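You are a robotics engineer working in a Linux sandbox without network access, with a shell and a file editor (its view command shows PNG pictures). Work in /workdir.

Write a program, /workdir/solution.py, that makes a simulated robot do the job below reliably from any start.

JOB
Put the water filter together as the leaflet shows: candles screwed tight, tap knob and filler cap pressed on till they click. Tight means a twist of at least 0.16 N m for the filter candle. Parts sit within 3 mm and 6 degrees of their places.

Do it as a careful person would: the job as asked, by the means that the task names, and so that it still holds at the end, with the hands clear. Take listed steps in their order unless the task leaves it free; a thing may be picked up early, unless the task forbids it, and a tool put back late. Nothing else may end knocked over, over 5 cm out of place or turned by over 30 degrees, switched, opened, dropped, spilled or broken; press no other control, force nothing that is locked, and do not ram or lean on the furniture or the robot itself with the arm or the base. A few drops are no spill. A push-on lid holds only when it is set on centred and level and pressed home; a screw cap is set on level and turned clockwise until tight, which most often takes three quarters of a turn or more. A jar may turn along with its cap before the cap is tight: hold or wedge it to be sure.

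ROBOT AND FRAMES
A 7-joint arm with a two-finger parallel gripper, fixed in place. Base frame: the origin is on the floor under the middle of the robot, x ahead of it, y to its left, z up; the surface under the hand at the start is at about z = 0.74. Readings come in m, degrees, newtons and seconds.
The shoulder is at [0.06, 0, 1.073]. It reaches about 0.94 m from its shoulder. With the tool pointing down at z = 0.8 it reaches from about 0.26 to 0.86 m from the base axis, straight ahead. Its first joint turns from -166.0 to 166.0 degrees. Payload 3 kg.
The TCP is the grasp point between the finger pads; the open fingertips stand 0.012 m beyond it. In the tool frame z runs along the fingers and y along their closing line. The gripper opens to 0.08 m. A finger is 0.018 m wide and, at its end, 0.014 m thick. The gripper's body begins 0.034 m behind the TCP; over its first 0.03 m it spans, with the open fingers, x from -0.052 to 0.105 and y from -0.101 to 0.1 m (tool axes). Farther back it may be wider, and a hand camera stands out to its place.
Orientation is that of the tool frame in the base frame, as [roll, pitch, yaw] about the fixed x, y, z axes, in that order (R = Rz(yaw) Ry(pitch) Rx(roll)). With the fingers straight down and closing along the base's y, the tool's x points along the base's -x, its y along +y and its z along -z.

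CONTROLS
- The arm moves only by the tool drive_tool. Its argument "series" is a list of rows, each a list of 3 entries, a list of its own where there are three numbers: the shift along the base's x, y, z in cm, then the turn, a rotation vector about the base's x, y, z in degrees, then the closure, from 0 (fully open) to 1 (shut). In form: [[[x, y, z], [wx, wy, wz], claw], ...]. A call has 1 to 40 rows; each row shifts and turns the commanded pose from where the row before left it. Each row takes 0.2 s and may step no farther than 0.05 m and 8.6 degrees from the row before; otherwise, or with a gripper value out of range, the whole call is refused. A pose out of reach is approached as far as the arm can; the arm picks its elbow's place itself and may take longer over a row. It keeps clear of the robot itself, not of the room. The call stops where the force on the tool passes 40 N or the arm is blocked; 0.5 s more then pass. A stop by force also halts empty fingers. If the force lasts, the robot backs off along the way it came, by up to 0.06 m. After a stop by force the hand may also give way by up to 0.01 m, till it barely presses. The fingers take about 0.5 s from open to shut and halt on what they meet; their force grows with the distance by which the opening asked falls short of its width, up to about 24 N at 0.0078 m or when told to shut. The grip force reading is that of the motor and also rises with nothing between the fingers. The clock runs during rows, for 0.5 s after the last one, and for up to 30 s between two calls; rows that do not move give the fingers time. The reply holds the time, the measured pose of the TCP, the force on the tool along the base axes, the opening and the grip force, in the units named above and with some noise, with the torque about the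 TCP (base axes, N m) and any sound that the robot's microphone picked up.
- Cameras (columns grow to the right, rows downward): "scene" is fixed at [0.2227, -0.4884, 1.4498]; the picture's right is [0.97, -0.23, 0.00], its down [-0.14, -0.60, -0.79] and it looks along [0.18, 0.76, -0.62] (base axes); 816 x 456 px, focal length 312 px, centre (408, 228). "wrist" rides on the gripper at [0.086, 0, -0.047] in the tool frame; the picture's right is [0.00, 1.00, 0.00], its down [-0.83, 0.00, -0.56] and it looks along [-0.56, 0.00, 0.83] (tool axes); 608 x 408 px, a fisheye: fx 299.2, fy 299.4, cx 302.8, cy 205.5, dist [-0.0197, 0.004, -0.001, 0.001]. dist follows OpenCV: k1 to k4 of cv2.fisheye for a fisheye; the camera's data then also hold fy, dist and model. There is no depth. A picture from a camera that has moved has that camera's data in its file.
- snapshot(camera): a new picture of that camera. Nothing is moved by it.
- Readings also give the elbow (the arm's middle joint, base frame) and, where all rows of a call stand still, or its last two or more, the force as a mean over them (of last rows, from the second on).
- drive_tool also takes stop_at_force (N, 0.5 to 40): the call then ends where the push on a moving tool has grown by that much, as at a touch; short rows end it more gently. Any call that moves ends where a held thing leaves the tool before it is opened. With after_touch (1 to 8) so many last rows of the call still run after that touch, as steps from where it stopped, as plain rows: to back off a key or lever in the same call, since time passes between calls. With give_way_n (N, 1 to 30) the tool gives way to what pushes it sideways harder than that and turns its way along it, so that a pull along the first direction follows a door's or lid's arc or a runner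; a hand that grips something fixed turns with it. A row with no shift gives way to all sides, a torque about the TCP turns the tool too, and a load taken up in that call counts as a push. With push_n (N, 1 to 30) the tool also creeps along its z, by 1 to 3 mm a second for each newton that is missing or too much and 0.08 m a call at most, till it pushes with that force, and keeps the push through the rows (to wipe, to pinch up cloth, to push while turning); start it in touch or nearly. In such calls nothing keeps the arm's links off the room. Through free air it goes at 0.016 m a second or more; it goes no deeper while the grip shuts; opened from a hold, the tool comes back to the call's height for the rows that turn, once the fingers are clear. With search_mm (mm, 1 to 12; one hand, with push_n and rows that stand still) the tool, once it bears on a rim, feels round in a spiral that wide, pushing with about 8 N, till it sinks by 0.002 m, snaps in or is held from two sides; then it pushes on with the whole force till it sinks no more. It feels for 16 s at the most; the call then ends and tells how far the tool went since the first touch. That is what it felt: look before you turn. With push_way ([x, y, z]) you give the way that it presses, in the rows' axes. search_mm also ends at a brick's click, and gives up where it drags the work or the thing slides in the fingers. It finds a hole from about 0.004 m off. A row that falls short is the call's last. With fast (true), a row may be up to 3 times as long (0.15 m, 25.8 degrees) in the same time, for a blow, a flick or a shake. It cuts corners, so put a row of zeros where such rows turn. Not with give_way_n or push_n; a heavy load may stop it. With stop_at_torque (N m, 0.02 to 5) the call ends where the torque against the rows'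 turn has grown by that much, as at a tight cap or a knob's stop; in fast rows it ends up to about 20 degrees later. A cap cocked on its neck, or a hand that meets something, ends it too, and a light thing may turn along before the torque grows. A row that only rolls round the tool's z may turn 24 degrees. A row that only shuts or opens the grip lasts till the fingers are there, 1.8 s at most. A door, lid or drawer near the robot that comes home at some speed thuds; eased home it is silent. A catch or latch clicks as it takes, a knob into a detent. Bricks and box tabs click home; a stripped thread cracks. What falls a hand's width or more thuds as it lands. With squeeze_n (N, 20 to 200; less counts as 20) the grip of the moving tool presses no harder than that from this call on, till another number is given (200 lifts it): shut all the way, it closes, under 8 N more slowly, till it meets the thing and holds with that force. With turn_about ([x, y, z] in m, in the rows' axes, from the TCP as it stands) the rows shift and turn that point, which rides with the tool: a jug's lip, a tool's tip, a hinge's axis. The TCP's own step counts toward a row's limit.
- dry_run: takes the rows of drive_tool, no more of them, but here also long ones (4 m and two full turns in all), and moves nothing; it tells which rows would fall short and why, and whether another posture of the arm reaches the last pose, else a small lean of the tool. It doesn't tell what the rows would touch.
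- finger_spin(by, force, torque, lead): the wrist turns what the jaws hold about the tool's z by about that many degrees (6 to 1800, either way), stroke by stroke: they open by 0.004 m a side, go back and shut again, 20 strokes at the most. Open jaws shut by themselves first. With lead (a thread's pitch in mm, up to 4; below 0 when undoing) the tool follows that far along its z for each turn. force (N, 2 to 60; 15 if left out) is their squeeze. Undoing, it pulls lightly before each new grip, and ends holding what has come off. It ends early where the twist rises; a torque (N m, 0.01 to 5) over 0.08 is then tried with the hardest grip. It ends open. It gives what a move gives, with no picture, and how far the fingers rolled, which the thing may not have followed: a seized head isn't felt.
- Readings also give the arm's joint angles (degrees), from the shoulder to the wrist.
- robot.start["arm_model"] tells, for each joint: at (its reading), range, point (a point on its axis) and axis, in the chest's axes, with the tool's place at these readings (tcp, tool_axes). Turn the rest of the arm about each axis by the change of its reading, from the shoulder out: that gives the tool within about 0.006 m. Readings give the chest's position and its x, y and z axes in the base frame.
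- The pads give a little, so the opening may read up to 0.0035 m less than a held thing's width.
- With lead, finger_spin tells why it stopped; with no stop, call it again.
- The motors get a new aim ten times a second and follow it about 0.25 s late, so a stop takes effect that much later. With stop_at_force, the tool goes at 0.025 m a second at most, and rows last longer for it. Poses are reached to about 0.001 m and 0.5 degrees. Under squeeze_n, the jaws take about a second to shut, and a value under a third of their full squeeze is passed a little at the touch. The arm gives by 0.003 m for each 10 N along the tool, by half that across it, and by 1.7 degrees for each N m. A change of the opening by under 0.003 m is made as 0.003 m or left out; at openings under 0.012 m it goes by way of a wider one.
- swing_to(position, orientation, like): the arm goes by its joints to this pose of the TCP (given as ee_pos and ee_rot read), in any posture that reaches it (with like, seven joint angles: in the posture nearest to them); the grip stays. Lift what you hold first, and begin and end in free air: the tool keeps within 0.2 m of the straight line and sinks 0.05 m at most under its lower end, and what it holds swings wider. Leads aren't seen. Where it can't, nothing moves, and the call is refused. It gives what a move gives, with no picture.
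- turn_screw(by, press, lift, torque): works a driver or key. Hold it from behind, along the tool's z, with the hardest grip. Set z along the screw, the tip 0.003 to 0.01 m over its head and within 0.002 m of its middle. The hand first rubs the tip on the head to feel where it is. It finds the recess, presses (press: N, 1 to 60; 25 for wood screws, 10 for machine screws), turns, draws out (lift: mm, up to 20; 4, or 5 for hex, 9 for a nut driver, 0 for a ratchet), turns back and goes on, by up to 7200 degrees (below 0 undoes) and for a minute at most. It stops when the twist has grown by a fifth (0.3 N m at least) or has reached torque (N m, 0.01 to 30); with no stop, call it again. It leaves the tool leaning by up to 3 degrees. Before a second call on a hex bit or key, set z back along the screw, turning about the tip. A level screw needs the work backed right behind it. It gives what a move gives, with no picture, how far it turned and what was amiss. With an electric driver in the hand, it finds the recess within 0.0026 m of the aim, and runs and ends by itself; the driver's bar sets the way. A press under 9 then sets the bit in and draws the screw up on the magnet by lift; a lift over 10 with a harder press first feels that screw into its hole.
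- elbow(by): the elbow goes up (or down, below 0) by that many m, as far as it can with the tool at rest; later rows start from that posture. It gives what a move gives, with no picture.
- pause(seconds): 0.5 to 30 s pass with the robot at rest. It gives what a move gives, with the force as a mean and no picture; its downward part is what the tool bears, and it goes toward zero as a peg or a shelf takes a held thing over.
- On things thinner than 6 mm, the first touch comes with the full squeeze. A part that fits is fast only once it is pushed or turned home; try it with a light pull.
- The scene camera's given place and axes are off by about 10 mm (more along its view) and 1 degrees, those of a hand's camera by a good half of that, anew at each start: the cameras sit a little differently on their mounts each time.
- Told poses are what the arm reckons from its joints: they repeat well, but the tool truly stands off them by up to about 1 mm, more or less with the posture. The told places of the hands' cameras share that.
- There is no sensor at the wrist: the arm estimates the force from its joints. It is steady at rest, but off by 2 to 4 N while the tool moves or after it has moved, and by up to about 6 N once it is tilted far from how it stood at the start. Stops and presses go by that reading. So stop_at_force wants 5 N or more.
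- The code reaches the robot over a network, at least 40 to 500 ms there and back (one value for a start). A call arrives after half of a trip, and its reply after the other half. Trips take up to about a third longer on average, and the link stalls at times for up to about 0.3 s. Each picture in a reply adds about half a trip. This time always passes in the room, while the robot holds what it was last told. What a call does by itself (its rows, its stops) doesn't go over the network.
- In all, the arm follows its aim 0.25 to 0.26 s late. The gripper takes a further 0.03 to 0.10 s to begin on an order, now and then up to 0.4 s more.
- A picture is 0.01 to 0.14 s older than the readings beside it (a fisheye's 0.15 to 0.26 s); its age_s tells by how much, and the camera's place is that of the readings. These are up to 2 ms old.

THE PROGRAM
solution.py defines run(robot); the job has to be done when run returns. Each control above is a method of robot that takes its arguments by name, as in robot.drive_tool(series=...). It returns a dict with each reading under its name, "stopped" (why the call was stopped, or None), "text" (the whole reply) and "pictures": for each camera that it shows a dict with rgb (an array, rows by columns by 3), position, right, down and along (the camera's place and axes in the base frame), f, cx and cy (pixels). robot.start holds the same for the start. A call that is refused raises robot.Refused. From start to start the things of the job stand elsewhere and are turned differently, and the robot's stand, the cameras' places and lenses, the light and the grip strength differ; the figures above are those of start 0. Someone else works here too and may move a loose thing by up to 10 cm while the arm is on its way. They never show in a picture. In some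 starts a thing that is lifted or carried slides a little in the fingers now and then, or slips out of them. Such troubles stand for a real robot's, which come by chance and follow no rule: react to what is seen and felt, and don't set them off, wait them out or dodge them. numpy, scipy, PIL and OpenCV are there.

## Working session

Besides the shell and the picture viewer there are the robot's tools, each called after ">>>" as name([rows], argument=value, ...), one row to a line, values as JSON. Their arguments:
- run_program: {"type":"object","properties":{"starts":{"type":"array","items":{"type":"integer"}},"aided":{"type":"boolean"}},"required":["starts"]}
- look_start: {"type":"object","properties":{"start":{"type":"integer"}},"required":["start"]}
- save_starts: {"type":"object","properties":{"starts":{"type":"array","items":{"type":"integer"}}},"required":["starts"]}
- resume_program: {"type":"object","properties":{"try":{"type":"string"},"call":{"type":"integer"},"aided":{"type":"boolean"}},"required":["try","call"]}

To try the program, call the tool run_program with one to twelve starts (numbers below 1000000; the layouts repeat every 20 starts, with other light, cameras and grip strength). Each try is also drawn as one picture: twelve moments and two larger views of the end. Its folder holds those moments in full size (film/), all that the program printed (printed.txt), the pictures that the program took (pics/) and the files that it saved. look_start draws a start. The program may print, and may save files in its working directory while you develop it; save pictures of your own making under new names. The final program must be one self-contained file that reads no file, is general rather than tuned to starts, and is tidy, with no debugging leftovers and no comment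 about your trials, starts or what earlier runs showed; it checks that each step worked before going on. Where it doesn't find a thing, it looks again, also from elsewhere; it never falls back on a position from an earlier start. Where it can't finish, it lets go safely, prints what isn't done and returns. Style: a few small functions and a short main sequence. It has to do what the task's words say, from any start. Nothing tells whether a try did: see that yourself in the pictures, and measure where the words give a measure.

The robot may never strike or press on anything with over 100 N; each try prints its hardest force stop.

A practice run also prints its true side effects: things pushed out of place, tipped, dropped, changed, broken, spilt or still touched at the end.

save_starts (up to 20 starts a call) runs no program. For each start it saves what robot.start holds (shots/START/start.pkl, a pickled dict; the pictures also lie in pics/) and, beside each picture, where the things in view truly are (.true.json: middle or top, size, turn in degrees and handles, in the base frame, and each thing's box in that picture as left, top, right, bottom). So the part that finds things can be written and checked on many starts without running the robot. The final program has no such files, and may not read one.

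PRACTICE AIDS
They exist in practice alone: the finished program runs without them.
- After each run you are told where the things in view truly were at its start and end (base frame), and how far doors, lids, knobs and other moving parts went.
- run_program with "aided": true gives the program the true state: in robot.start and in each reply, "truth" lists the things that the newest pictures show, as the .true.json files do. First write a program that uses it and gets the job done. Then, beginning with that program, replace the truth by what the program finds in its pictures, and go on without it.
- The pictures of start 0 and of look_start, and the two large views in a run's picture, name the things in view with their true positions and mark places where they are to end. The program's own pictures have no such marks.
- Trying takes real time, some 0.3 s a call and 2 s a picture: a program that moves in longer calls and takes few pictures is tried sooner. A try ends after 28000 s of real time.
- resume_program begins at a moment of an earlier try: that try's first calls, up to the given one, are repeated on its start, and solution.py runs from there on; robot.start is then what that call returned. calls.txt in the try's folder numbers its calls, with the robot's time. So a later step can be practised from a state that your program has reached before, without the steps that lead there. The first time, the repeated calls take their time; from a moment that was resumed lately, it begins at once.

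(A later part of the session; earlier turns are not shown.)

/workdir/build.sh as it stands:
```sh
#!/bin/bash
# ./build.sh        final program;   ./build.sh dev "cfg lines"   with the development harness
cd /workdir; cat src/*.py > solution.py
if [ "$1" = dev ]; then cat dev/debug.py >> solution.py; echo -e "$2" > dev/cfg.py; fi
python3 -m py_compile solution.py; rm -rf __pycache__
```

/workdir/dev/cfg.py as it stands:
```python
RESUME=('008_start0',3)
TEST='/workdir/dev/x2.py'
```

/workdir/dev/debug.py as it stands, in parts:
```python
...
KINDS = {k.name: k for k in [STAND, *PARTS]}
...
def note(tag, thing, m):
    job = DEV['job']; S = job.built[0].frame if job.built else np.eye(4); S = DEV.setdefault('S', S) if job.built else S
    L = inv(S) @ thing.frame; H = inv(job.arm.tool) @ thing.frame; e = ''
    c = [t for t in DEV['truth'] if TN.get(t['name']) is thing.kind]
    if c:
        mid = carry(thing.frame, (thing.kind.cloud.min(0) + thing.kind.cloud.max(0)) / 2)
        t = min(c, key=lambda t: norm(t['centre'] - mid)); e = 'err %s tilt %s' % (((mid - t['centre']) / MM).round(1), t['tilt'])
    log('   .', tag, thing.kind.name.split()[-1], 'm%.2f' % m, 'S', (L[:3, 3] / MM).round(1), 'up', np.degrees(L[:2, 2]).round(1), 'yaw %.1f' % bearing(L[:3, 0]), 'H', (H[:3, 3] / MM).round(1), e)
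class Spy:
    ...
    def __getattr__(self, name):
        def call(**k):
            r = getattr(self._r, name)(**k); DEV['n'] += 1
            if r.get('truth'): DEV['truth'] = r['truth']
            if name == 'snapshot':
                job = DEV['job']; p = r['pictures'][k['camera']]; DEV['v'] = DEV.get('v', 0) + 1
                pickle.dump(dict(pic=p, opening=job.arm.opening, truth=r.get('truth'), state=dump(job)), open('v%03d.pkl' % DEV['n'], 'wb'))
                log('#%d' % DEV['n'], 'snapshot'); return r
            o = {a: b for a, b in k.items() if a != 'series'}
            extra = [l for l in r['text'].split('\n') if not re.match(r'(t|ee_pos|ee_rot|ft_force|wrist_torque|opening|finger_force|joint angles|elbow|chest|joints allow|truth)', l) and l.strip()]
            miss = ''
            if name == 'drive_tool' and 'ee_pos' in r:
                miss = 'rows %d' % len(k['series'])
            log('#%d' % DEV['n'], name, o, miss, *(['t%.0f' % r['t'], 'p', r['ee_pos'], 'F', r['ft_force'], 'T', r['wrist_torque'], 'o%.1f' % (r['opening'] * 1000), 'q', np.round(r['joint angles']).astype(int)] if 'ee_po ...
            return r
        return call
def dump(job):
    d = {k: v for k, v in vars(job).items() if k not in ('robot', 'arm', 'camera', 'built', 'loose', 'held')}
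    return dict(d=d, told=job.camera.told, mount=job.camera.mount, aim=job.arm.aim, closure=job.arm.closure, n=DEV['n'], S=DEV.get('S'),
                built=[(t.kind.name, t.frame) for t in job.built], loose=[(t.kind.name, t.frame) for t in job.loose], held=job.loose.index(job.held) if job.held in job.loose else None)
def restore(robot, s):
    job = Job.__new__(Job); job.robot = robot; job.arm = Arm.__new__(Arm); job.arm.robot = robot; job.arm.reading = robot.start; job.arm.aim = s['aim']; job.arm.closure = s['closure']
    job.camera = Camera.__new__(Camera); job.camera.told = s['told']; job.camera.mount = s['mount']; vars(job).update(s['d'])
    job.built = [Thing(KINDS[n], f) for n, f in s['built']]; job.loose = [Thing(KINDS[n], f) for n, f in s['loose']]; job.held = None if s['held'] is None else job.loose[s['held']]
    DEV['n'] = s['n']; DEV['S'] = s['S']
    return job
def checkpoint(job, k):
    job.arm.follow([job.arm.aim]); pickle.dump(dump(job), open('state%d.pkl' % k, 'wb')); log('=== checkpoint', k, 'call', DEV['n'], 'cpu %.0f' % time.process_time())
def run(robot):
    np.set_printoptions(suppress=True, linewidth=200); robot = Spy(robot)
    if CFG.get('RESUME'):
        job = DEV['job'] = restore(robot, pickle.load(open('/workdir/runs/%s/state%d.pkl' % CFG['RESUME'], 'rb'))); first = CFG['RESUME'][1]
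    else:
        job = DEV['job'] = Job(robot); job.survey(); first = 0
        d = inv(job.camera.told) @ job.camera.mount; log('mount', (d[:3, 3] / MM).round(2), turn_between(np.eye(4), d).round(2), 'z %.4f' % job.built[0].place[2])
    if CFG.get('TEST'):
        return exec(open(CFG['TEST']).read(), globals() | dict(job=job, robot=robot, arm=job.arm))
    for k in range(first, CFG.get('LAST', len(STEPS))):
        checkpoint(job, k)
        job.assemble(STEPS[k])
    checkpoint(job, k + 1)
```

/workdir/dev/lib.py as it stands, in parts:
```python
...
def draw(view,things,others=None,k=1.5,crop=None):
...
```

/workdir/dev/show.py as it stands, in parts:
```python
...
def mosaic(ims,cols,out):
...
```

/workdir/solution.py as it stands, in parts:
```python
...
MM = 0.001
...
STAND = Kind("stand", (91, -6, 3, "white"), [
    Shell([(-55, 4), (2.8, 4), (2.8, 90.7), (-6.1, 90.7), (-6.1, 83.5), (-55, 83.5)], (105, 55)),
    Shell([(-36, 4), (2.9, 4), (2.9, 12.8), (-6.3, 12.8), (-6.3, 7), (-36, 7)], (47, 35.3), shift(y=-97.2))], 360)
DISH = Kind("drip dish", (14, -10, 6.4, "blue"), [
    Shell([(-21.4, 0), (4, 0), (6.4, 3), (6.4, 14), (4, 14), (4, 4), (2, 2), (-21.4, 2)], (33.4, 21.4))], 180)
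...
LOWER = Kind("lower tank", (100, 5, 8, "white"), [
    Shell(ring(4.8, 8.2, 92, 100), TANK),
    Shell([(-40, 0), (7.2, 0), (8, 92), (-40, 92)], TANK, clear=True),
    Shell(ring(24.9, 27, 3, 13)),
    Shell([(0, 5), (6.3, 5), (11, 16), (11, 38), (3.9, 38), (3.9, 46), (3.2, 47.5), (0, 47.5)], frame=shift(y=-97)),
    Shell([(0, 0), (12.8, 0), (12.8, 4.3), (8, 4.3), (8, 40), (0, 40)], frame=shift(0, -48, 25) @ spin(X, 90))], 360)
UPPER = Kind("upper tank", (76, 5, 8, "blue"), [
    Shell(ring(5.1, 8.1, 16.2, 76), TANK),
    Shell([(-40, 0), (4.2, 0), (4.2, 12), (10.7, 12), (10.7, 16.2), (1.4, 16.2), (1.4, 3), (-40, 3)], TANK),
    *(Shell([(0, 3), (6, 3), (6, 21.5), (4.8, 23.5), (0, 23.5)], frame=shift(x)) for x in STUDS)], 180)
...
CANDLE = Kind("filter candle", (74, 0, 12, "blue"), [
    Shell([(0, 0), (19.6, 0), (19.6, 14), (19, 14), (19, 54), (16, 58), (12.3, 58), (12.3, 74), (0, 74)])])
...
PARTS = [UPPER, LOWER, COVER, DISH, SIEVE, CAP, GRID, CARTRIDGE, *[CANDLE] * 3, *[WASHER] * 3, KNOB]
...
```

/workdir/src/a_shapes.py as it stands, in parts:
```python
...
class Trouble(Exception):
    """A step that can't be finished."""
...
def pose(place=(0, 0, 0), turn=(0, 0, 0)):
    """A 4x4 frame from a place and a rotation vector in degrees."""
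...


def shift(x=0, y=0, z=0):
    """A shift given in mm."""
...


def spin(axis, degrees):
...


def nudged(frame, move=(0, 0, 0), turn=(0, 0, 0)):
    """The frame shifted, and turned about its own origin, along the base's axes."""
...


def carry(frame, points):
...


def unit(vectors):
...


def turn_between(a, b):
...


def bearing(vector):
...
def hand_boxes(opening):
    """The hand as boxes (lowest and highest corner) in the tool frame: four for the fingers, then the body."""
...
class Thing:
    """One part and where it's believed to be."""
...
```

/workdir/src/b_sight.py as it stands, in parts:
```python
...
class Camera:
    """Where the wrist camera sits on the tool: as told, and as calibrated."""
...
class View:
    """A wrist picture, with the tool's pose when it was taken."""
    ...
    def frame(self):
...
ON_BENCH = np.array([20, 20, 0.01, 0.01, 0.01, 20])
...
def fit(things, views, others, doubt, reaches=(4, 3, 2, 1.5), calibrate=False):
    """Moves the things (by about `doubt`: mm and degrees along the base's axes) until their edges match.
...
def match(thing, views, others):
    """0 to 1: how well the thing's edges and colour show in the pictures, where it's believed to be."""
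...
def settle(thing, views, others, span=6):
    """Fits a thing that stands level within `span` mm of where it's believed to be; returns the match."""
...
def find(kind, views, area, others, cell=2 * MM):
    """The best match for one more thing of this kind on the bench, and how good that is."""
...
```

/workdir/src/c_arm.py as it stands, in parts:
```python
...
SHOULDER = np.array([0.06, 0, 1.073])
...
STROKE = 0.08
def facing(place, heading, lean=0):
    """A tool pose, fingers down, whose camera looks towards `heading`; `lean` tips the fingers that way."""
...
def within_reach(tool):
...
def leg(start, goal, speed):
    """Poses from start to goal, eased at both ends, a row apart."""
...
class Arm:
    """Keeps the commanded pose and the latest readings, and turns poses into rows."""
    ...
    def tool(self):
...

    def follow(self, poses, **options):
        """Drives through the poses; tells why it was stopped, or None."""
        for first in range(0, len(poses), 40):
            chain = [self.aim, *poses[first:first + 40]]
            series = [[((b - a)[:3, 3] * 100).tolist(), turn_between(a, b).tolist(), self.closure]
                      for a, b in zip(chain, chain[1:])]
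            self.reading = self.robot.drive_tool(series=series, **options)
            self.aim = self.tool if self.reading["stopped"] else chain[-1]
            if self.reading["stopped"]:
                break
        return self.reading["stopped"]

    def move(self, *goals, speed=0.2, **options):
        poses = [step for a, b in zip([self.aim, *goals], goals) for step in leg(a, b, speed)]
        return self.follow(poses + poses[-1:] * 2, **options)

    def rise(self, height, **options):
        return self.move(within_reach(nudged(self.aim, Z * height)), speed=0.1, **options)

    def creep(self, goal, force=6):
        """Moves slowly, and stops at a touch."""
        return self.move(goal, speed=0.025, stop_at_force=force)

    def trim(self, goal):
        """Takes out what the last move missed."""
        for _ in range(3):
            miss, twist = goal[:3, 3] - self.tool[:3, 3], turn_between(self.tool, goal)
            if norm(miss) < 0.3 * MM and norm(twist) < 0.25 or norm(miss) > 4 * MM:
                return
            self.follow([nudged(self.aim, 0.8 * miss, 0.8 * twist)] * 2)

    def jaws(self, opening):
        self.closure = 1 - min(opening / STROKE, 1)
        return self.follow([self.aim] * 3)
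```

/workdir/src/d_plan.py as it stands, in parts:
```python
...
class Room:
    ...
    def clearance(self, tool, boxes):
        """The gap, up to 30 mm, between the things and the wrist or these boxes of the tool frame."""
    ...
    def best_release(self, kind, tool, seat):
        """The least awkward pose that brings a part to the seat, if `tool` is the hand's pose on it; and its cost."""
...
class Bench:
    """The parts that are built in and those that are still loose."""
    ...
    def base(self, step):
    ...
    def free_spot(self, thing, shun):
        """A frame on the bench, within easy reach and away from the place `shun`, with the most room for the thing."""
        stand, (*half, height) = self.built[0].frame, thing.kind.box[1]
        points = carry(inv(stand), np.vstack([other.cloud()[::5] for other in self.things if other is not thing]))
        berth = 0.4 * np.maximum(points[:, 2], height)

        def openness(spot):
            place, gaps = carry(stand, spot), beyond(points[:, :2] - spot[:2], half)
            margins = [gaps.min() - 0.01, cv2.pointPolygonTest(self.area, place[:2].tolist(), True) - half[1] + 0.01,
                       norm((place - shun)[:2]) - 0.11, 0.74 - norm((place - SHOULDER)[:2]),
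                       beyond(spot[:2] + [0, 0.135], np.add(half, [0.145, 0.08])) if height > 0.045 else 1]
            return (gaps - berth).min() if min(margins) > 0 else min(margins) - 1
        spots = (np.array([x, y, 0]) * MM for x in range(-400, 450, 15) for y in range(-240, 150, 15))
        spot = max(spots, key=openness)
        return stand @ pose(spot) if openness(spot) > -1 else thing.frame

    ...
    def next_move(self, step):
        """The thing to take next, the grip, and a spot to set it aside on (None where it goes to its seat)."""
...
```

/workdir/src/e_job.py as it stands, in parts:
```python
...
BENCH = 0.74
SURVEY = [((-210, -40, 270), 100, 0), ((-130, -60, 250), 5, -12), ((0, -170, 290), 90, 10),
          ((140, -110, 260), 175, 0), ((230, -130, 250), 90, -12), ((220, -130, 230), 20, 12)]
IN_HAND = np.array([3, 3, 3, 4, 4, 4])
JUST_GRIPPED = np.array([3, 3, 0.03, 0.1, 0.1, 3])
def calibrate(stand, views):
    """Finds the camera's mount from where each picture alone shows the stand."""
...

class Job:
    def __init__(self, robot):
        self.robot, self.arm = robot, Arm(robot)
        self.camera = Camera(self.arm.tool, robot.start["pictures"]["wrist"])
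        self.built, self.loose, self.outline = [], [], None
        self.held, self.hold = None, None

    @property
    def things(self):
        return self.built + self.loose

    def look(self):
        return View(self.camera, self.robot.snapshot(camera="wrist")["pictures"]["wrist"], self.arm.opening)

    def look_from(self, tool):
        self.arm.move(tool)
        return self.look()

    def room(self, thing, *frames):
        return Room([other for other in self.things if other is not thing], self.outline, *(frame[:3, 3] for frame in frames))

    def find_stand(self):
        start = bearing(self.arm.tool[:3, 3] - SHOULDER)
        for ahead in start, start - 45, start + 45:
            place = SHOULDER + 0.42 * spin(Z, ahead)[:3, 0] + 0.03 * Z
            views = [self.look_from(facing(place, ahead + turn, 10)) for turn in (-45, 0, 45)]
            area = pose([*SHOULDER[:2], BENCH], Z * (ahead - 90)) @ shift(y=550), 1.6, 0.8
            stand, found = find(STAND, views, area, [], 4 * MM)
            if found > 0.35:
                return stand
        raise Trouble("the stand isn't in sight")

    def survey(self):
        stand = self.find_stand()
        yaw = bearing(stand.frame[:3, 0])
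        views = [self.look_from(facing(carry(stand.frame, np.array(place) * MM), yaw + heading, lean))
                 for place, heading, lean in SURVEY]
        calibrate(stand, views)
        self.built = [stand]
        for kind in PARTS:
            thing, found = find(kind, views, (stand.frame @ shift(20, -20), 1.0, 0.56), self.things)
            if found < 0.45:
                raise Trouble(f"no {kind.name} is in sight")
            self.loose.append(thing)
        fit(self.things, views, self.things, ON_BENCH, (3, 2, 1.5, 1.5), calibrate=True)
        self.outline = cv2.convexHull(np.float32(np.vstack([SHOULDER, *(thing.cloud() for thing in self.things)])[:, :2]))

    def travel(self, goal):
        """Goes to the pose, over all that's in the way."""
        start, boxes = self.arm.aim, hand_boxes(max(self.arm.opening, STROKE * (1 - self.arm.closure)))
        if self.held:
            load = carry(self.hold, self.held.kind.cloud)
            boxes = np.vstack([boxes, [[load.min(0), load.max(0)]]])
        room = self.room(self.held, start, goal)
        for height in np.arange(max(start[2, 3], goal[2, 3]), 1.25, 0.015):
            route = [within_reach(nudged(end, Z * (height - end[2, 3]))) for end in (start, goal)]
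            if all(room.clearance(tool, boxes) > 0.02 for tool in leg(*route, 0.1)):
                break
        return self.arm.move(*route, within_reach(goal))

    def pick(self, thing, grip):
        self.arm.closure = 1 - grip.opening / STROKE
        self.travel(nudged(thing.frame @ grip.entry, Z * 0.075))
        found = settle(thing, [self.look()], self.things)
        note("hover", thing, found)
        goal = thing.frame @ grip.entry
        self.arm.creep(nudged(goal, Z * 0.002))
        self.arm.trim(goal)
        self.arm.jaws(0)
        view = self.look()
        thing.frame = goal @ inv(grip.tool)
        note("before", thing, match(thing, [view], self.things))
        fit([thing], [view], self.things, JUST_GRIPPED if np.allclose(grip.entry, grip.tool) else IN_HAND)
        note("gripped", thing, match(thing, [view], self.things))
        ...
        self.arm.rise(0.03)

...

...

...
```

```bash
cd /workdir; sed -i 's/for x in range(-400, 450, 15)/for x in range(-300, 450, 15)/' src/d_plan.py; python3 - <<'E'
s=open('src/c_arm.py').read()
a=s.index('    def follow(self')
s=s[:a]+'''    def follow(self, poses, **options):
        """Drives through the poses; tells why it was stopped, or None."""
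        for first in range(0, len(poses), 40):
            chain = [self.aim, *poses[first:first + 40]]
            series = [[((b - a)[:3, 3] * 100).tolist(), turn_between(a, b).tolist(), self.closure]
                      for a, b in zip(chain, chain[1:])]
            self.reading = self.robot.drive_tool(series=series, **options)
            self.aim = chain[-1]
            if self.reading["stopped"]:
                way = unit((chain[-1] - chain[0])[:3, 3])
                aim = nudged(chain[-1], way * (way @ (self.tool - chain[-1])[:3, 3]))
                self.aim = aim if norm((aim - self.tool)[:3]) < 0.02 and norm((aim - self.tool)[:3, 3]) < 3 * MM else self.tool
                break
        return self.reading["stopped"]

    def move(self, *goals, speed=0.2, **options):
        poses = [step for a, b in zip([self.aim, *goals], goals) for step in leg(a, b, speed)]
        return self.follow(poses + poses[-1:] * 2, **options)

    def rise(self, height, speed=0.1):
        return self.move(within_reach(nudged(self.aim, Z * height)), speed=speed)

    def creep(self, goal, force=6, share=1.0, lift=0.0):
        """Goes slowly, by the way of `lift` above it, a share of the way from the measured pose to the goal; stops at a touch."""
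        aim = nudged(self.aim, share * (goal - self.tool)[:3, 3], share * turn_between(self.tool, goal))
        return self.move(nudged(aim, Z * lift), aim, speed=0.025, stop_at_force=force)

    def align(self, goal, tolerance):
        """Comes down to the goal, and again from just above for as long as the joints' friction leaves it too far off."""
        stopped = self.creep(goal)
        for _ in range(6):
            if stopped or norm((goal - self.tool)[:3, 3] * [1, 1, 0.6]) < tolerance:
                break
            stopped = self.creep(goal, share=0.7, lift=0.008)
        return stopped

    def jaws(self, opening):
        self.closure = 1 - min(opening / STROKE, 1)
        return self.follow([self.aim] * 3)

    def raise_elbow(self):
        if abs(self.reading["joint angles"][2]) > 27:
            self.reading = self.robot.elbow(by=0.2)
'''
open('src/c_arm.py','w').write(s)
s=open('src/e_job.py').read()
a=s.index('class Job:')
s=s[:a]+'''class Job:
    def __init__(self, robot):
        self.robot, self.arm = robot, Arm(robot)
        self.camera = Camera(self.arm.tool, robot.start["pictures"]["wrist"])
        self.bench, self.held, self.hold = None, None, None

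    def look(self):
        return View(self.camera, self.robot.snapshot(camera="wrist")["pictures"]["wrist"], self.arm.opening)

    def look_from(self, tool):
        self.arm.move(tool)
        return self.look()

    def find_stand(self):
        start = bearing(self.arm.tool[:3, 3] - SHOULDER)
        for ahead in start, start - 45, start + 45:
            place = SHOULDER + 0.42 * spin(Z, ahead)[:3, 0] + 0.03 * Z
            views = [self.look_from(facing(place, ahead + turn, 10)) for turn in (-45, 0, 45)]
            area = pose([*SHOULDER[:2], BENCH], Z * (ahead - 90)) @ shift(y=550), 1.6, 0.8
            stand, found = find(STAND, views, area, [], 4 * MM)
            if found > 0.35:
                return stand
        raise Trouble("the stand isn't in sight")

    def survey(self):
        stand = self.find_stand()
        yaw = bearing(stand.frame[:3, 0])
        views = [self.look_from(facing(carry(stand.frame, np.array(place) * MM), yaw + heading, lean))
                 for place, heading, lean in SURVEY]
        calibrate(stand, views)
        things = [stand]
        for kind in PARTS:
            thing, found = find(kind, views, (stand.frame @ shift(20, -20), 1.0, 0.56), things)
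            if found < 0.45:
                raise Trouble(f"no {kind.name} is in sight")
            things.append(thing)
        fit(things, views, things, ON_BENCH, (3, 2, 1.5, 1.5), calibrate=True)
        self.bench = Bench(things[:1], things[1:])

    def travel(self, goal):
        """Goes to the pose, over all that's in the way."""
        start, boxes = self.arm.aim, hand_boxes(max(self.arm.opening, STROKE * (1 - self.arm.closure)))
        if self.held:
            load = carry(self.hold, self.held.kind.cloud)
            boxes = np.vstack([boxes, [[load.min(0), load.max(0)]]])
        room = self.bench.room([self.held], start, goal)
        for height in np.arange(max(start[2, 3], goal[2, 3]), 1.25, 0.015):
            route = [within_reach(nudged(end, Z * (height - end[2, 3]))) for end in (start, goal)]
            if all(room.clearance(tool, boxes) > 0.02 for tool in leg(*route, 0.1)):
                break
        self.arm.move(*route, within_reach(goal))
        self.arm.raise_elbow()

    def pick(self, thing, grip):
        things = self.bench.things
        self.arm.closure = 1 - grip.opening / STROKE
        self.travel(nudged(thing.frame @ grip.entry, Z * 0.075))
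        found = settle(thing, [self.look()], things)
        note("hover", thing, found)
        goal = thing.frame @ grip.entry
        self.arm.align(goal, 1 * MM)
        self.arm.jaws(0)
        view = self.look()
        thing.frame = goal @ inv(grip.tool)
        note("before", thing, match(thing, [view], things))
        fit([thing], [view], things, JUST_GRIPPED if np.allclose(grip.entry, grip.tool) else IN_HAND)
        note("gripped", thing, match(thing, [view], things))
        self.held, self.hold = thing, inv(view.tool) @ thing.frame
        fit([thing], [view], things, IN_HAND)
        note("free", thing, match(thing, [view], things))
        self.arm.rise(0.03)

    def put(self, step, base):
        thing, things = self.held, self.bench.things
        seat = nudged(base.frame @ step.seat, Z * step.drop)
        goal = self.bench.room([thing], seat).best_release(thing.kind, inv(self.hold), seat)[0]
        self.travel(nudged(goal, Z * (step.depth - step.drop + 0.012)))
        view = self.look()
        thing.frame = view.tool @ self.hold
        note("carried", thing, match(thing, [view], things))
        fit([thing], [view], things, IN_HAND)
        note("free", thing, match(thing, [view], things))
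        if thing.kind in (LOWER, UPPER, DISH):
            self.hold = inv(view.tool) @ thing.frame
        note("base0", base, match(base, [view], things))
        fit([base], [view], things, ON_BENCH / 20)
        note("base1", base, match(base, [view], things))
        seat = nudged(base.frame @ step.seat, Z * step.drop)
        if not thing.kind.period:
            seat = seat @ spin(Z, bearing(thing.frame[:3, 0]) - bearing(seat[:3, 0]))
        goal = seat @ inv(self.hold)
        self.arm.align(nudged(goal, Z * (step.depth - step.drop + 0.002)), 0.4 * MM)
        if step.drop:
            self.arm.creep(nudged(goal, -Z * 0.001), 5)
        else:
            self.arm.creep(nudged(goal, -Z * (0.003 + step.push * 0.0004)), step.push)
        thing.frame = self.arm.tool @ self.hold
        note("in %s" % ((thing.place - seat[:3, 3]) / MM).round(1), thing, 0)
        self.look()
        if thing.kind is CANDLE:
            self.screw()
        self.arm.jaws(self.arm.opening + 0.012)
        self.held = None
        self.arm.rise(0.05)
        view = self.look()
        thing.frame = nudged(seat, -Z * step.drop)
        note("seat", thing, match(thing, [view], things))
        fit([thing], [view], things, IN_HAND)
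        note("seat free", thing, match(thing, [view], things))
        thing.frame = nudged(seat, -Z * step.drop)
        fit([thing], [view], things, ON_BENCH / 20)
        note("seated", thing, match(thing, [view], things))

    def set_down(self, spot):
        thing = self.held
        goal = self.bench.room([thing], spot).best_release(thing.kind, inv(self.hold), spot)[0]
        self.travel(nudged(goal, Z * 0.03))
        self.arm.creep(nudged(goal, -Z * 0.003), 5)
        self.arm.jaws(self.arm.opening + 0.012)
        thing.frame, thing.aside, self.held = goal @ self.hold, True, None
        self.arm.rise(0.05)

    def screw(self):
        self.arm.reading = self.robot.finger_spin(by=720, force=24, torque=0.2, lead=3)
        self.arm.aim = self.arm.tool

    def assemble(self, step):
        while True:
            thing, grip, spot = self.bench.next_move(step)
            self.pick(thing, grip)
            if spot is None:
                break
            self.set_down(spot)
        self.put(step, self.bench.base(step))
        self.bench.loose.remove(thing)
        self.bench.built.append(thing)
'''
open('src/e_job.py','w').write(s)
s=open('dev/debug.py').read()
a=s.index('def dump'); b=s.index('def checkpoint')
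s=s[:a]+'''def dump(job):
    d = {k: v for k, v in vars(job).items() if k not in ('robot', 'arm', 'camera', 'bench', 'held')}
    s = dict(d=d, told=job.camera.told, mount=job.camera.mount, aim=job.arm.aim, closure=job.arm.closure, n=DEV['n'], S=DEV.get('S'))
    if job.bench:
        B = job.bench; pk = lambda L: [(t.kind.name, {k: v for k, v in vars(t).items() if k != 'kind'}) for t in L]
        s.update(built=pk(B.built), loose=pk(B.loose), B={k: v for k, v in vars(B).items() if k not in ('built', 'loose')}, held=B.loose.index(job.held) if job.held in B.loose else None)
    return s
def unpack(L):
    out = []
    for n, d in L:
        t = Thing(KINDS[n], None); vars(t).update(d if isinstance(d, dict) else dict(frame=d)); out.append(t)
    return out
def restore(robot, s):
    job = Job.__new__(Job); job.robot = robot; job.arm = Arm.__new__(Arm); job.arm.robot = robot; job.arm.reading = robot.start; job.arm.aim = s['aim']; job.arm.closure = s['closure']
    job.camera = Camera.__new__(Camera); job.camera.told = s['told']; job.camera.mount = s['mount']; vars(job).update(s['d'])
    job.bench = Bench(unpack(s['built']), unpack(s['loose'])); vars(job.bench).update(s.get('B', {})); job.held = None if s['held'] is None else job.bench.loose[s['held']]
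    DEV['n'] = s['n']; DEV['S'] = s['S']
    return job
'''+s[b:]
s=s.replace("S = job.built[0].frame if job.built else np.eye(4); S = DEV.setdefault('S', S) if job.built else S","S = DEV['S'] = DEV['S'] if DEV.get('S') is not None else job.bench.built[0].frame").replace("job.built[0].place","job.bench.built[0].place")
s=s.replace("'|'.join(extra)[:400]","re.sub(r'mean force: [^]]*]|; the commanded pose now[^|]*', '', '|'.join(extra)).replace('the force on the tool changed by as much as was asked', 'FORCE')[:600]")
open('dev/debug.py','w').write(s)
E
./build.sh dev "RESUME=('008_start0',3)\nLAST=6"
```

```text
(no output)
```

>>> resume_program(try="008_start0", call=79, aided=true)

```text
start 0: the program ran to its end; ended at 324 s after 65 calls; force stops 0; side effects: none; picture: runs/011_start0/film.png
truly, at the start (base frame, m): drip dish middle [0.324, 0.45, 0.747], turned -34.0 degrees; drip grid middle [0.429, 0.383, 0.749], turned -34.0 degrees; clear lower tank middle [0.231, 0.699, 0.79], turned -44.0 degrees; mineral cartridge middle [0.292, 0.549, 0.778], turned -42.0 degrees; blue upper tank middle [0.393, 0.799, 0.778], turned -66.0 degrees; red sealing washer middle [0.55, 0.358, 0.744], turned -12.0 degrees; red sealing washer middle [0.605, 0.31, 0.744], turned -53.0 degrees; red sealing washer middle [0.643, 0.27, 0.744], turned -40.0 degrees; filter cover middle [0.758, 0.42, 0.762], turned -54.0 degrees; green filler sieve middle [0.484, 0.293, 0.755], turned -56.0 degrees; blue tap knob middle [0.654, 0.199, 0.749], turned -48.0 degrees; filter candle middle [0.602, 0.422, 0.777], turned -52.0 degrees; filter candle middle [0.662, 0.335, 0.777], turned -54.0 degrees; filter candle middle [0.725, 0.255, 0.777], turned -61.0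 degrees; blue filler cap middle [0.561, 0.223, 0.754], turned -45.0 degrees; filter stand middle [0.488, 0.545, 0.785], turned -45.0 degrees
truly, at the end (base frame, m): drip dish middle [0.446, 0.503, 0.754], turned -45.0 degrees; drip grid middle [0.446, 0.502, 0.76], turned -45.0 degrees; clear lower tank middle [0.499, 0.555, 0.875], turned -42.0 degrees; mineral cartridge middle [0.519, 0.579, 0.875], turned -95.0 degrees; blue upper tank middle [0.517, 0.569, 0.962], turned -45.0 degrees; red sealing washer middle [0.55, 0.358, 0.744], turned -12.0 degrees; red sealing washer middle [0.605, 0.31, 0.744], turned -53.0 degrees; red sealing washer middle [0.643, 0.27, 0.744], turned -40.0 degrees; filter cover middle [0.758, 0.42, 0.762], turned -54.0 degrees; green filler sieve middle [0.484, 0.293, 0.755], turned -56.0 degrees; blue tap knob middle [0.454, 0.506, 0.868], turned 122.0 degrees; filter candle middle [0.293, 0.645, 0.777], turned -41.0 degrees; filter candle middle [0.662, 0.335, 0.777], turned -54.0 degrees; filter candle middle [0.725, 0.255, 0.777], turned -61.0 degrees; blue filler cap middle [0.561, 0.223, 0.754], turned -45.0 degrees; filter stand middle [0.488, 0.545, 0.785], turned -45.0 degrees
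```

```bash
cd /workdir; cut -c1-250 runs/011_start0/log.txt | sed 's/ T \[[^]]*\]//; s/drive_tool//; s/stop_at_force/saf/'; cat runs/011_start0/printed.txt
```

```text
#80  {} rows 1 t172 p [0.4828, 0.5372, 0.9577] F [0.6, 0.0, -1.9] o14.8 q [ 72  32 -25  93  16  58 -92] 
=== checkpoint 3 call 80 cpu 0
#81  {} rows 21 t178 p [0.6529, 0.1974, 0.8347] F [1.1, -0.2, -0.5] o44.9 q [ 53  39 -37 109  34  43 -68] 
#82 elbow {'by': 0.2}  t179 p [0.6536, 0.1966, 0.8346] F [0.1, -0.1, -0.6] o44.9 q [ 38  34 -21 110  18  39 -58] out of reach, approached as far as the arm can: row 1
#83 snapshot
   . hover knob m0.61 S [ 361.9 -165.1   -0. ] up [ 0. -0.] yaw -0.1 H [-2.1  0.5 94.8] err [-0.3 -0.5 -0.2] tilt 0
#84  {'saf': 6} rows 20 t185 p [0.6534, 0.1987, 0.7592] F [0.4, 0.3, -0.6] o44.9 q [ 35  43 -16 107  21  33 -60] 
#85  {} rows 3 t187 p [0.6534, 0.1987, 0.7592] F [0.5, 0.2, -0.5] o25.2 q [ 35  43 -16 107  21  33 -60] 
#86 snapshot
   . before knob m0.47 S [ 361.9 -165.1   -0. ] up [ 0. -0.] yaw -0.1 H [-0.  -0.4 19.4] err [-0.3  0.5 -0.2] tilt 0
   . gripped knob m0.54 S [ 361.6 -164.7   -0. ] up [ 0. -0.] yaw -0.1 H [-0.5 -0.3 19.4] err [-0.2  1.  -0.2] tilt 0
   . free knob m0.53 S [ 361.7 -164.9    0.1] up [0.4 0.1] yaw -0.1 H [-0.3 -0.4 19.3] err [-0.2  0.7 -0.1] tilt 0
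#87  {} rows 6 t189 p [0.6538, 0.1989, 0.7897] F [0.4, 0.3, -2.4] o25.2 q [ 36  40 -18 108  19  35 -59] 
#88  {} rows 33 t197 p [0.4465, 0.5024, 0.9023] F [0.5, 0.3, 0.2] o25.2 q [  44   27    9  108   -6   45 -168] 
#89 snapshot
   . carried knob m0.41 S [  1.9 -97.6 142.9] up [-0.  -0.1] yaw 159.9 H [-0.7  1.4 19.6] err [ 0.1 -1.1 -0.3] tilt 0
   . free knob m0.60 S [  1.4 -97.2 143.4] up [-0.4  0.2] yaw 159.9 H [-0.3  0.9 19.1] err [-0.  -0.4  0.2] tilt 0
   . base0 tank m0.22 S [ 0.4 -0.4 83.5] up [-0. -0.] yaw 0.1 H [96.3 -0.8 79.4] err [-0.3 -0.5 -0.7] tilt 0
   . base1 tank m0.51 S [ 1.  -1.1 83.5] up [-0. -0.] yaw 0.2 H [95.6 -0.1 79.4] err [-0.3 -1.4 -0.7] tilt 0
#90  {'saf': 6} rows 7 t200 p [0.4473, 0.5019, 0.8937] F [0.5, 0.3, 0.9] o25.2 q [  44   27    9  108   -6   44 -168] 
#91  {'saf': 25} rows 11 t203 p [0.4473, 0.5013, 0.8701] F [-0.1, -0.5, 2.8] o25.2 q [  44   30    9  109   -7   42 -168] 
   . in [  0.2  -0.5 -11.1] knob m0.00 S [  1.8 -98.4 110.4] up [-0.1 -0.1] yaw 160.0 H [-1.3 -0.  19.9] err [-1.5 -1.6 -0.8] tilt 1
#92 snapshot
#93  {} rows 3 t205 p [0.4476, 0.5016, 0.8682] F [-0.2, 0.9, -0.2] o37.2 q [  44   30    9  109   -7   42 -168] 
#94  {} rows 7 t208 p [0.4466, 0.5017, 0.9181] F [0.2, -0.3, -1.2] o37.2 q [  43   25   10  108   -6   47 -168] 
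#95 snapshot
   . seat knob m0.10 S [  1.3 -98.1 121.5] up [-0. -0.] yaw 159.9 H [-1.   0.1 56.8] err [-7.7 -6.   2.3] tilt 5
   . seat free knob m0.11 S [  0.5 -98.1 121.6] up [-0.2  0. ] yaw 159.9 H [-1.  -0.6 56.7] err [-8.2 -5.5  2.4] tilt 5
   . seated knob m0.10 S [  1.3 -98.2 121.5] up [-0. -0.] yaw 159.9 H [-1.1  0.1 56.8] err [-7.7 -6.1  2.3] tilt 5
#96  {} rows 1 t209 p [0.4466, 0.5017, 0.9181] F [0.3, -0.4, -1.1] o37.2 q [  43   25   10  108   -6   47 -168] 
=== checkpoint 4 call 96 cpu 1
#97  {} rows 17 t214 p [0.2894, 0.5476, 0.887] F [0.2, 0.5, -0.3] o34.2 q [ 64  22   3 118  -2  40 -76] 
#98 snapshot
   . hover cartridge m0.65 S [-141.5 -174.8   -0. ] up [-0. -0.] yaw -0.1 H [  0.6  -1.4 147.2] err [-0.8 -1.2  0.3] tilt 0
#99  {'saf': 6} rows 20 t220 p [0.2921, 0.5477, 0.8137] F [-0.8, -0.1, -1.0] o34.2 q [ 65  31   2 117  -2  32 -77] 
#100  {'saf': 6} rows 10 t222 p [0.2913, 0.5477, 0.8137] F [-0.1, -0.3, -0.9] o34.2 q [ 65  31   2 117  -2  32 -77] 
#101  {} rows 3 t224 p [0.2913, 0.5478, 0.8137] F [-0.4, -0.3, -0.8] o15.1 q [ 65  31   2 117  -2  32 -77] 
#102 snapshot
   . before cartridge m0.51 S [-141.5 -174.8   -0. ] up [-0. -0.] yaw -0.1 H [ 0.  -0.  73.9] err [ 0.2 -1.2 -0.7] tilt 0
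   . gripped cartridge m0.61 S [-141.7 -175.2   -0. ] up [-0.  0.] yaw -0.1 H [-0.3  0.3 73.9] err [-0.3 -1.3 -0.7] tilt 0
   . free cartridge m0.83 S [-140.8 -174.6    1. ] up [ 0.  -0.2] yaw -0.1 H [ 0.7 -0.1 72.9] err [ 0.6 -1.6  0.3] tilt 0
#103  {} rows 6 t227 p [0.2916, 0.5475, 0.8426] F [-0.5, 0.0, -3.3] o15.1 q [ 65  27   2 118  -2  35 -77] 
#104  {} rows 23 t233 p [0.5143, 0.5664, 0.9225] F [-0.6, 0.3, -1.2] o15.1 q [ 57  41  -8  81   6  59 -47] 
#105 snapshot
   . carried cartridge m0.48 S [  2.5  -3.7 109.1] up [-0.1  0.3] yaw -50.0 H [-0.7  0.  73.6] err [-0.9  0.  -0.7] tilt 0
   . free cartridge m0.70 S [  3.5  -3.6 109.8] up [-0.5 -0. ] yaw -50.0 H [-0.  -0.7 72.9] err [-0.4 -0.6  0.1] tilt 0
   . base0 tank m0.14 S [ 1.  -1.1 83.5] up [-0. -0.] yaw 0.2 H [-3.6 -1.1 99.2] err [-5.3 -7.4 -1.7] tilt 5
   . base1 tank m0.16 S [ 1.5 -1.1 83.5] up [-0. -0.] yaw 0.3 H [-3.2 -1.4 99.2] err [-5.  -7.8 -1.7] tilt 5
#106  {'saf': 6} rows 8 t236 p [0.515, 0.5683, 0.9136] F [0.8, -0.1, 0.1] o15.1 q [ 57  42  -8  81   6  58 -47] 
#107  {'saf': 6} rows 10 t239 p [0.5151, 0.5677, 0.9134] F [0.3, 0.4, 2.1] o15.1 q [ 57  42  -7  81   6  58 -47] 
#108  {'saf': 6} rows 10 t242 p [0.5149, 0.5676, 0.9134] F [-0.3, -0.1, 2.7] o15.1 q [ 57  42  -7  81   6  58 -47] 
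#109  {'saf': 6} rows 10 t244 p [0.5151, 0.5679, 0.9134] F [-0.7, 0.9, 2.4] o15.1 q [ 57  42  -7  81   6  58 -47] 
#110  {'saf': 6} rows 10 t247 p [0.515, 0.5678, 0.9133] F [-1.3, 0.3, 3.6] o15.1 q [ 57  42  -7  81   6  58 -46] 
#111  {'saf': 6} rows 10 t250 p [0.5159, 0.5677, 0.9135] F [0.0, 1.5, 3.9] o15.1 q [ 56  42  -7  81   6  58 -47] 
#112  {'saf': 6} rows 10 t253 p [0.5153, 0.5683, 0.9133] F [0.1, -0.1, 0.2] o15.1 q [ 56  42  -7  80   6  58 -47] |stopped in row 10: FORCE
#113  {'saf': 5} rows 9 t255 p [0.5149, 0.5686, 0.9131] F [0.3, -0.1, -0.4] o15.0 q [ 56  42  -6  81   6  58 -47] stopped in row 3: FORCE
   . in [-0.6  1.2 12.6] cartridge m0.00 S [ 0.2 -0.8 99.1] up [0.2 0. ] yaw -49.9 H [-1.6  0.  74.3] err [-1.5  3.5 -0.7] tilt 3
#114 snapshot
#115  {} rows 3 t257 p [0.5158, 0.5683, 0.9131] F [-0.1, 0.5, -1.0] o27.0 q [ 56  42  -6  81   6  58 -47] 
#116  {} rows 7 t259 p [0.5156, 0.5683, 0.9627] F [-0.2, 0.0, -1.5] o27.0 q [ 56  38  -6  79   5  63 -46] 
#117 snapshot
   . seat cartridge m0.08 S [ 1.5 -1.1 86.5] up [-0. -0.] yaw -50.0 H [ -0.6  -0.  136.4] err [ -4.9  -9.6 -10.2] tilt 20
   . seat free cartridge m0.19 S [ 1.8  1.7 85.9] up [ 0.4 -2.3] yaw -50.0 H [ -2.2  -2.4 137. ] err [ -3.7  -9.2 -10.8] tilt 20
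   . seated cartridge m0.12 S [ 2.4 -0.7 86.5] up [-0. -0.] yaw -50.0 H [ -0.2  -1.  136.4] err [ -3.9  -9.9 -10.2] tilt 20
#118  {} rows 1 t261 p [0.5156, 0.5683, 0.9627] F [-0.2, 0.2, -1.6] o27.0 q [ 56  38  -6  79   5  63 -46] 
=== checkpoint 5 call 118 cpu 2
#119  {} rows 14 t268 p [0.6015, 0.4206, 0.8871] F [0.2, -0.3, -0.3] o44.9 q [ 41  36  -4  95   3  50 -89] 
#120 snapshot
   . hover candle m0.74 S [167.3 -44.6   0. ] up [-0. -0.] yaw -0.1 H [ -0.1  -0.7 147.3] err [-0.5 -0.7 -0.2] tilt 0
#121  {'saf': 6} rows 20 t273 p [0.6014, 0.4207, 0.8138] F [-0.3, -0.3, -0.3] o44.9 q [ 40  43  -3  94   3  42 -89] 
#122  {} rows 3 t275 p [0.6015, 0.4207, 0.8139] F [0.0, -0.3, -0.6] o23.2 q [ 40  43  -3  94   3  42 -89] 
#123 snapshot
   . before candle m0.55 S [167.3 -44.6   0. ] up [-0. -0.] yaw -0.1 H [-0.6 -0.1 74.1] err [-0.5  0.3 -0.2] tilt 0
   . gripped candle m0.68 S [167.3 -45.    0. ] up [-0.  0.] yaw -0.1 H [-0.6  0.3 74.1] err [-0.8  0.  -0.2] tilt 0
   . free candle m0.69 S [168.  -45.    1.3] up [ 0.3 -0.3] yaw -0.1 H [ 0.2  0.2 72.8] err [-0.3 -0.8  1.1] tilt 0
#124  {} rows 6 t278 p [0.6016, 0.4205, 0.8441] F [0.7, -0.5, -1.0] o23.2 q [ 42  40  -4  95   4  45 -90] 
#125  {} rows 28 t284 p [0.2931, 0.6432, 0.8442] F [0.1, 0.6, -1.4] o23.2 q [ 66  40   5  95  -4  45 -63] 
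#126  {'saf': 5} rows 12 t287 p [0.2928, 0.6436, 0.8141] F [-0.2, -0.2, -1.4] o23.2 q [ 66  43   4  94  -5  43 -62] |stopped in row 11: FORCE
#127  {} rows 3 t289 p [0.2928, 0.6436, 0.8141] F [0.0, 0.1, -1.6] o35.1 q [ 66  43   4  94  -5  43 -62] 
#128  {} rows 7 t291 p [0.2924, 0.6439, 0.8638] F [0.2, 1.1, -1.9] o35.1 q [ 66  38   5  95  -5  47 -62] 
#129  {} rows 12 t294 p [0.3508, 0.7743, 0.8755] F [0.7, -0.5, -0.8] o31.2 q [ 63  63   8  51   5  56 -51] 
#130 snapshot
   . hover tank m0.85 S [-247.6   73.5    0. ] up [-0. -0.] yaw -21.2 H [ 31.7 -48.2 131.7] err [-1.1 -0.6 -0.2] tilt 0
#131  {'saf': 6} rows 20 t300 p [0.3509, 0.7766, 0.8021] F [-0.1, 0.3, -0.3] o31.2 q [ 63  71   9  48   5  50 -51] 
#132  {} rows 3 t302 p [0.3508, 0.7765, 0.8022] F [-0.4, 0.5, -0.5] o2.9 q [ 63  71   9  48   5  50 -51] 
#133 snapshot
   . before tank m0.76 S [-247.6   73.5    0. ] up [-0. -0.] yaw -21.2 H [ 14.1 -46.4  60.9] err [-1.1  0.4 -0.2] tilt 0
   . gripped tank m0.86 S [-246.4   73.7    0. ] up [-0. -0.] yaw -21.5 H [ 15.1 -47.   60.6] err [-0.1 -0.4 -0.2] tilt 0
   . free tank m0.87 S [-246.1   73.6    0. ] up [-0.2 -0.1] yaw -21.4 H [ 15.5 -47.   60.5] err [-0.2 -0.7 -0.2] tilt 0
#134  {} rows 6 t305 p [0.3508, 0.7762, 0.8316] F [0.3, -0.1, -3.2] o2.9 q [ 63  68   9  50   5  52 -50] 
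#135  {} rows 24 t310 p [0.4845, 0.5322, 0.9979] F [0.2, -0.1, -2.9] o2.9 q [ 40  27   9  93  14  61 -94] 
#136 snapshot
   . carried tank m0.83 S [  3.4  -3.1 195.6] up [-0.2  0.3] yaw 0.5 H [ 15.  -46.3  60.4] err [ 0.  -1.1 -0.6] tilt 0
   . free tank m0.83 S [  3.5  -3.3 195.5] up [-0.4  0.2] yaw 0.7 H [ 15.2 -46.2  60.4] err [-0.1 -1.3 -0.7] tilt 0
   . base0 tank m0.21 S [ 1.5 -1.1 83.5] up [-0. -0.] yaw 0.3 H [ 44.5 -49.1 168.6] err [-5.  -7.8 -1.7] tilt 5
   . base1 tank m0.22 S [ 1.7 -1.  83.5] up [-0. -0.] yaw 0.5 H [ 44.7 -49.2 168.5] err [-4.6 -8.  -1.7] tilt 5
#137  {'saf': 6} rows 7 t313 p [0.4852, 0.5333, 0.99] F [-0.8, 0.8, 1.0] o2.9 q [ 40  27   9  94  14  59 -95] 
#138  {'saf': 6} rows 10 t316 p [0.4853, 0.5333, 0.9896] F [0.2, 0.4, -4.3] o2.9 q [ 40  28   9  94  14  59 -95] stopped in row 9: FORCE
#139  {'saf': 5} rows 10 t318 p [0.4851, 0.5333, 0.9868] F [0.2, 0.3, -2.5] o2.9 q [ 40  28   9  94  14  58 -95] stopped in row 3: FORCE
   . in [ 0.4  0.1 13.3] tank m0.00 S [  1.9  -0.7 184.8] up [-0.1 -0.7] yaw 0.5 H [ 14.3 -46.5  61.2] err [-1.7  1.1 -0.4] tilt 3
#140 snapshot
#141  {} rows 3 t320 p [0.4853, 0.5333, 0.9869] F [0.1, 0.4, -0.8] o14.8 q [ 40  28   9  94  15  58 -95] 
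#142  {} rows 7 t322 p [0.4854, 0.5336, 1.0373] F [-0.5, -1.5, -0.8] o14.8 q [ 39  25  10  90  14  64 -93] 
#143 snapshot
   . seat tank m0.27 S [  1.7  -1.  171.5] up [-0. -0.] yaw 0.5 H [ 33.  -45.5 122. ] err [ -1.7   0.3 -12.7] tilt 4
   . seat free tank m0.34 S [  4.2  -1.2 172.7] up [-1.4 -0.3] yaw 0.4 H [ 35.  -45.4 120.2] err [ -0.8  -1.1 -11.6] tilt 4
   . seated tank m0.28 S [  2.1  -1.4 171.5] up [-0. -0.] yaw 0.3 H [ 33.4 -45.2 121.9] err [ -1.6  -0.3 -12.7] tilt 4
#144  {} rows 1 t324 p [0.4855, 0.5335, 1.0373] F [-0.4, -1.5, -0.8] o14.8 q [ 39  25  10  91  14  64 -93] 
=== checkpoint 6 call 144 cpu 6
```

```bash
cd /workdir/dev; cat > vv.py <<'E'
# vv.py run n1 n2 ... : shows the dev snapshots, with the believed edges if suffixed by 'e'; 'z' zooms on the fingers
from lib import *
KINDS={k.name:k for k in [STAND,*PARTS]}
def load(run,n):
    D=pickle.load(open(glob.glob('/workdir/runs/%s*/v%03d.pkl'%(run,n))[0],'rb')); s=D['state']
    cam=Camera.__new__(Camera); cam.told=s['told']; cam.mount=s['mount']; v=View(cam,D['pic'],D['opening'])
    th=[Thing(KINDS[n],d['frame'] if isinstance(d,dict) else d) for n,d in s.get('built',[])+s.get('loose',[])]
    if s.get('held') is not None: th[len(s['built'])+s['held']].frame=v.tool@s['d']['hold']
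    return v,th,D
if __name__=='__main__':
    ims=[]
    for a in sys.argv[2:]:
        v,th,D=load(sys.argv[1],int(a.rstrip('ez'))); k=2.6 if 'z' in a else 1.3
        im=draw(v,th if 'e' in a else [],k=k)
        if 'z' in a: im=im[:530,395:1185]
        ims.append(im[::-1,::-1].copy())
    mosaic(ims,2,'/workdir/pics/m.png')
E
python3 vv.py 011 86z 89z 92 95
```

```text
(no output)
```

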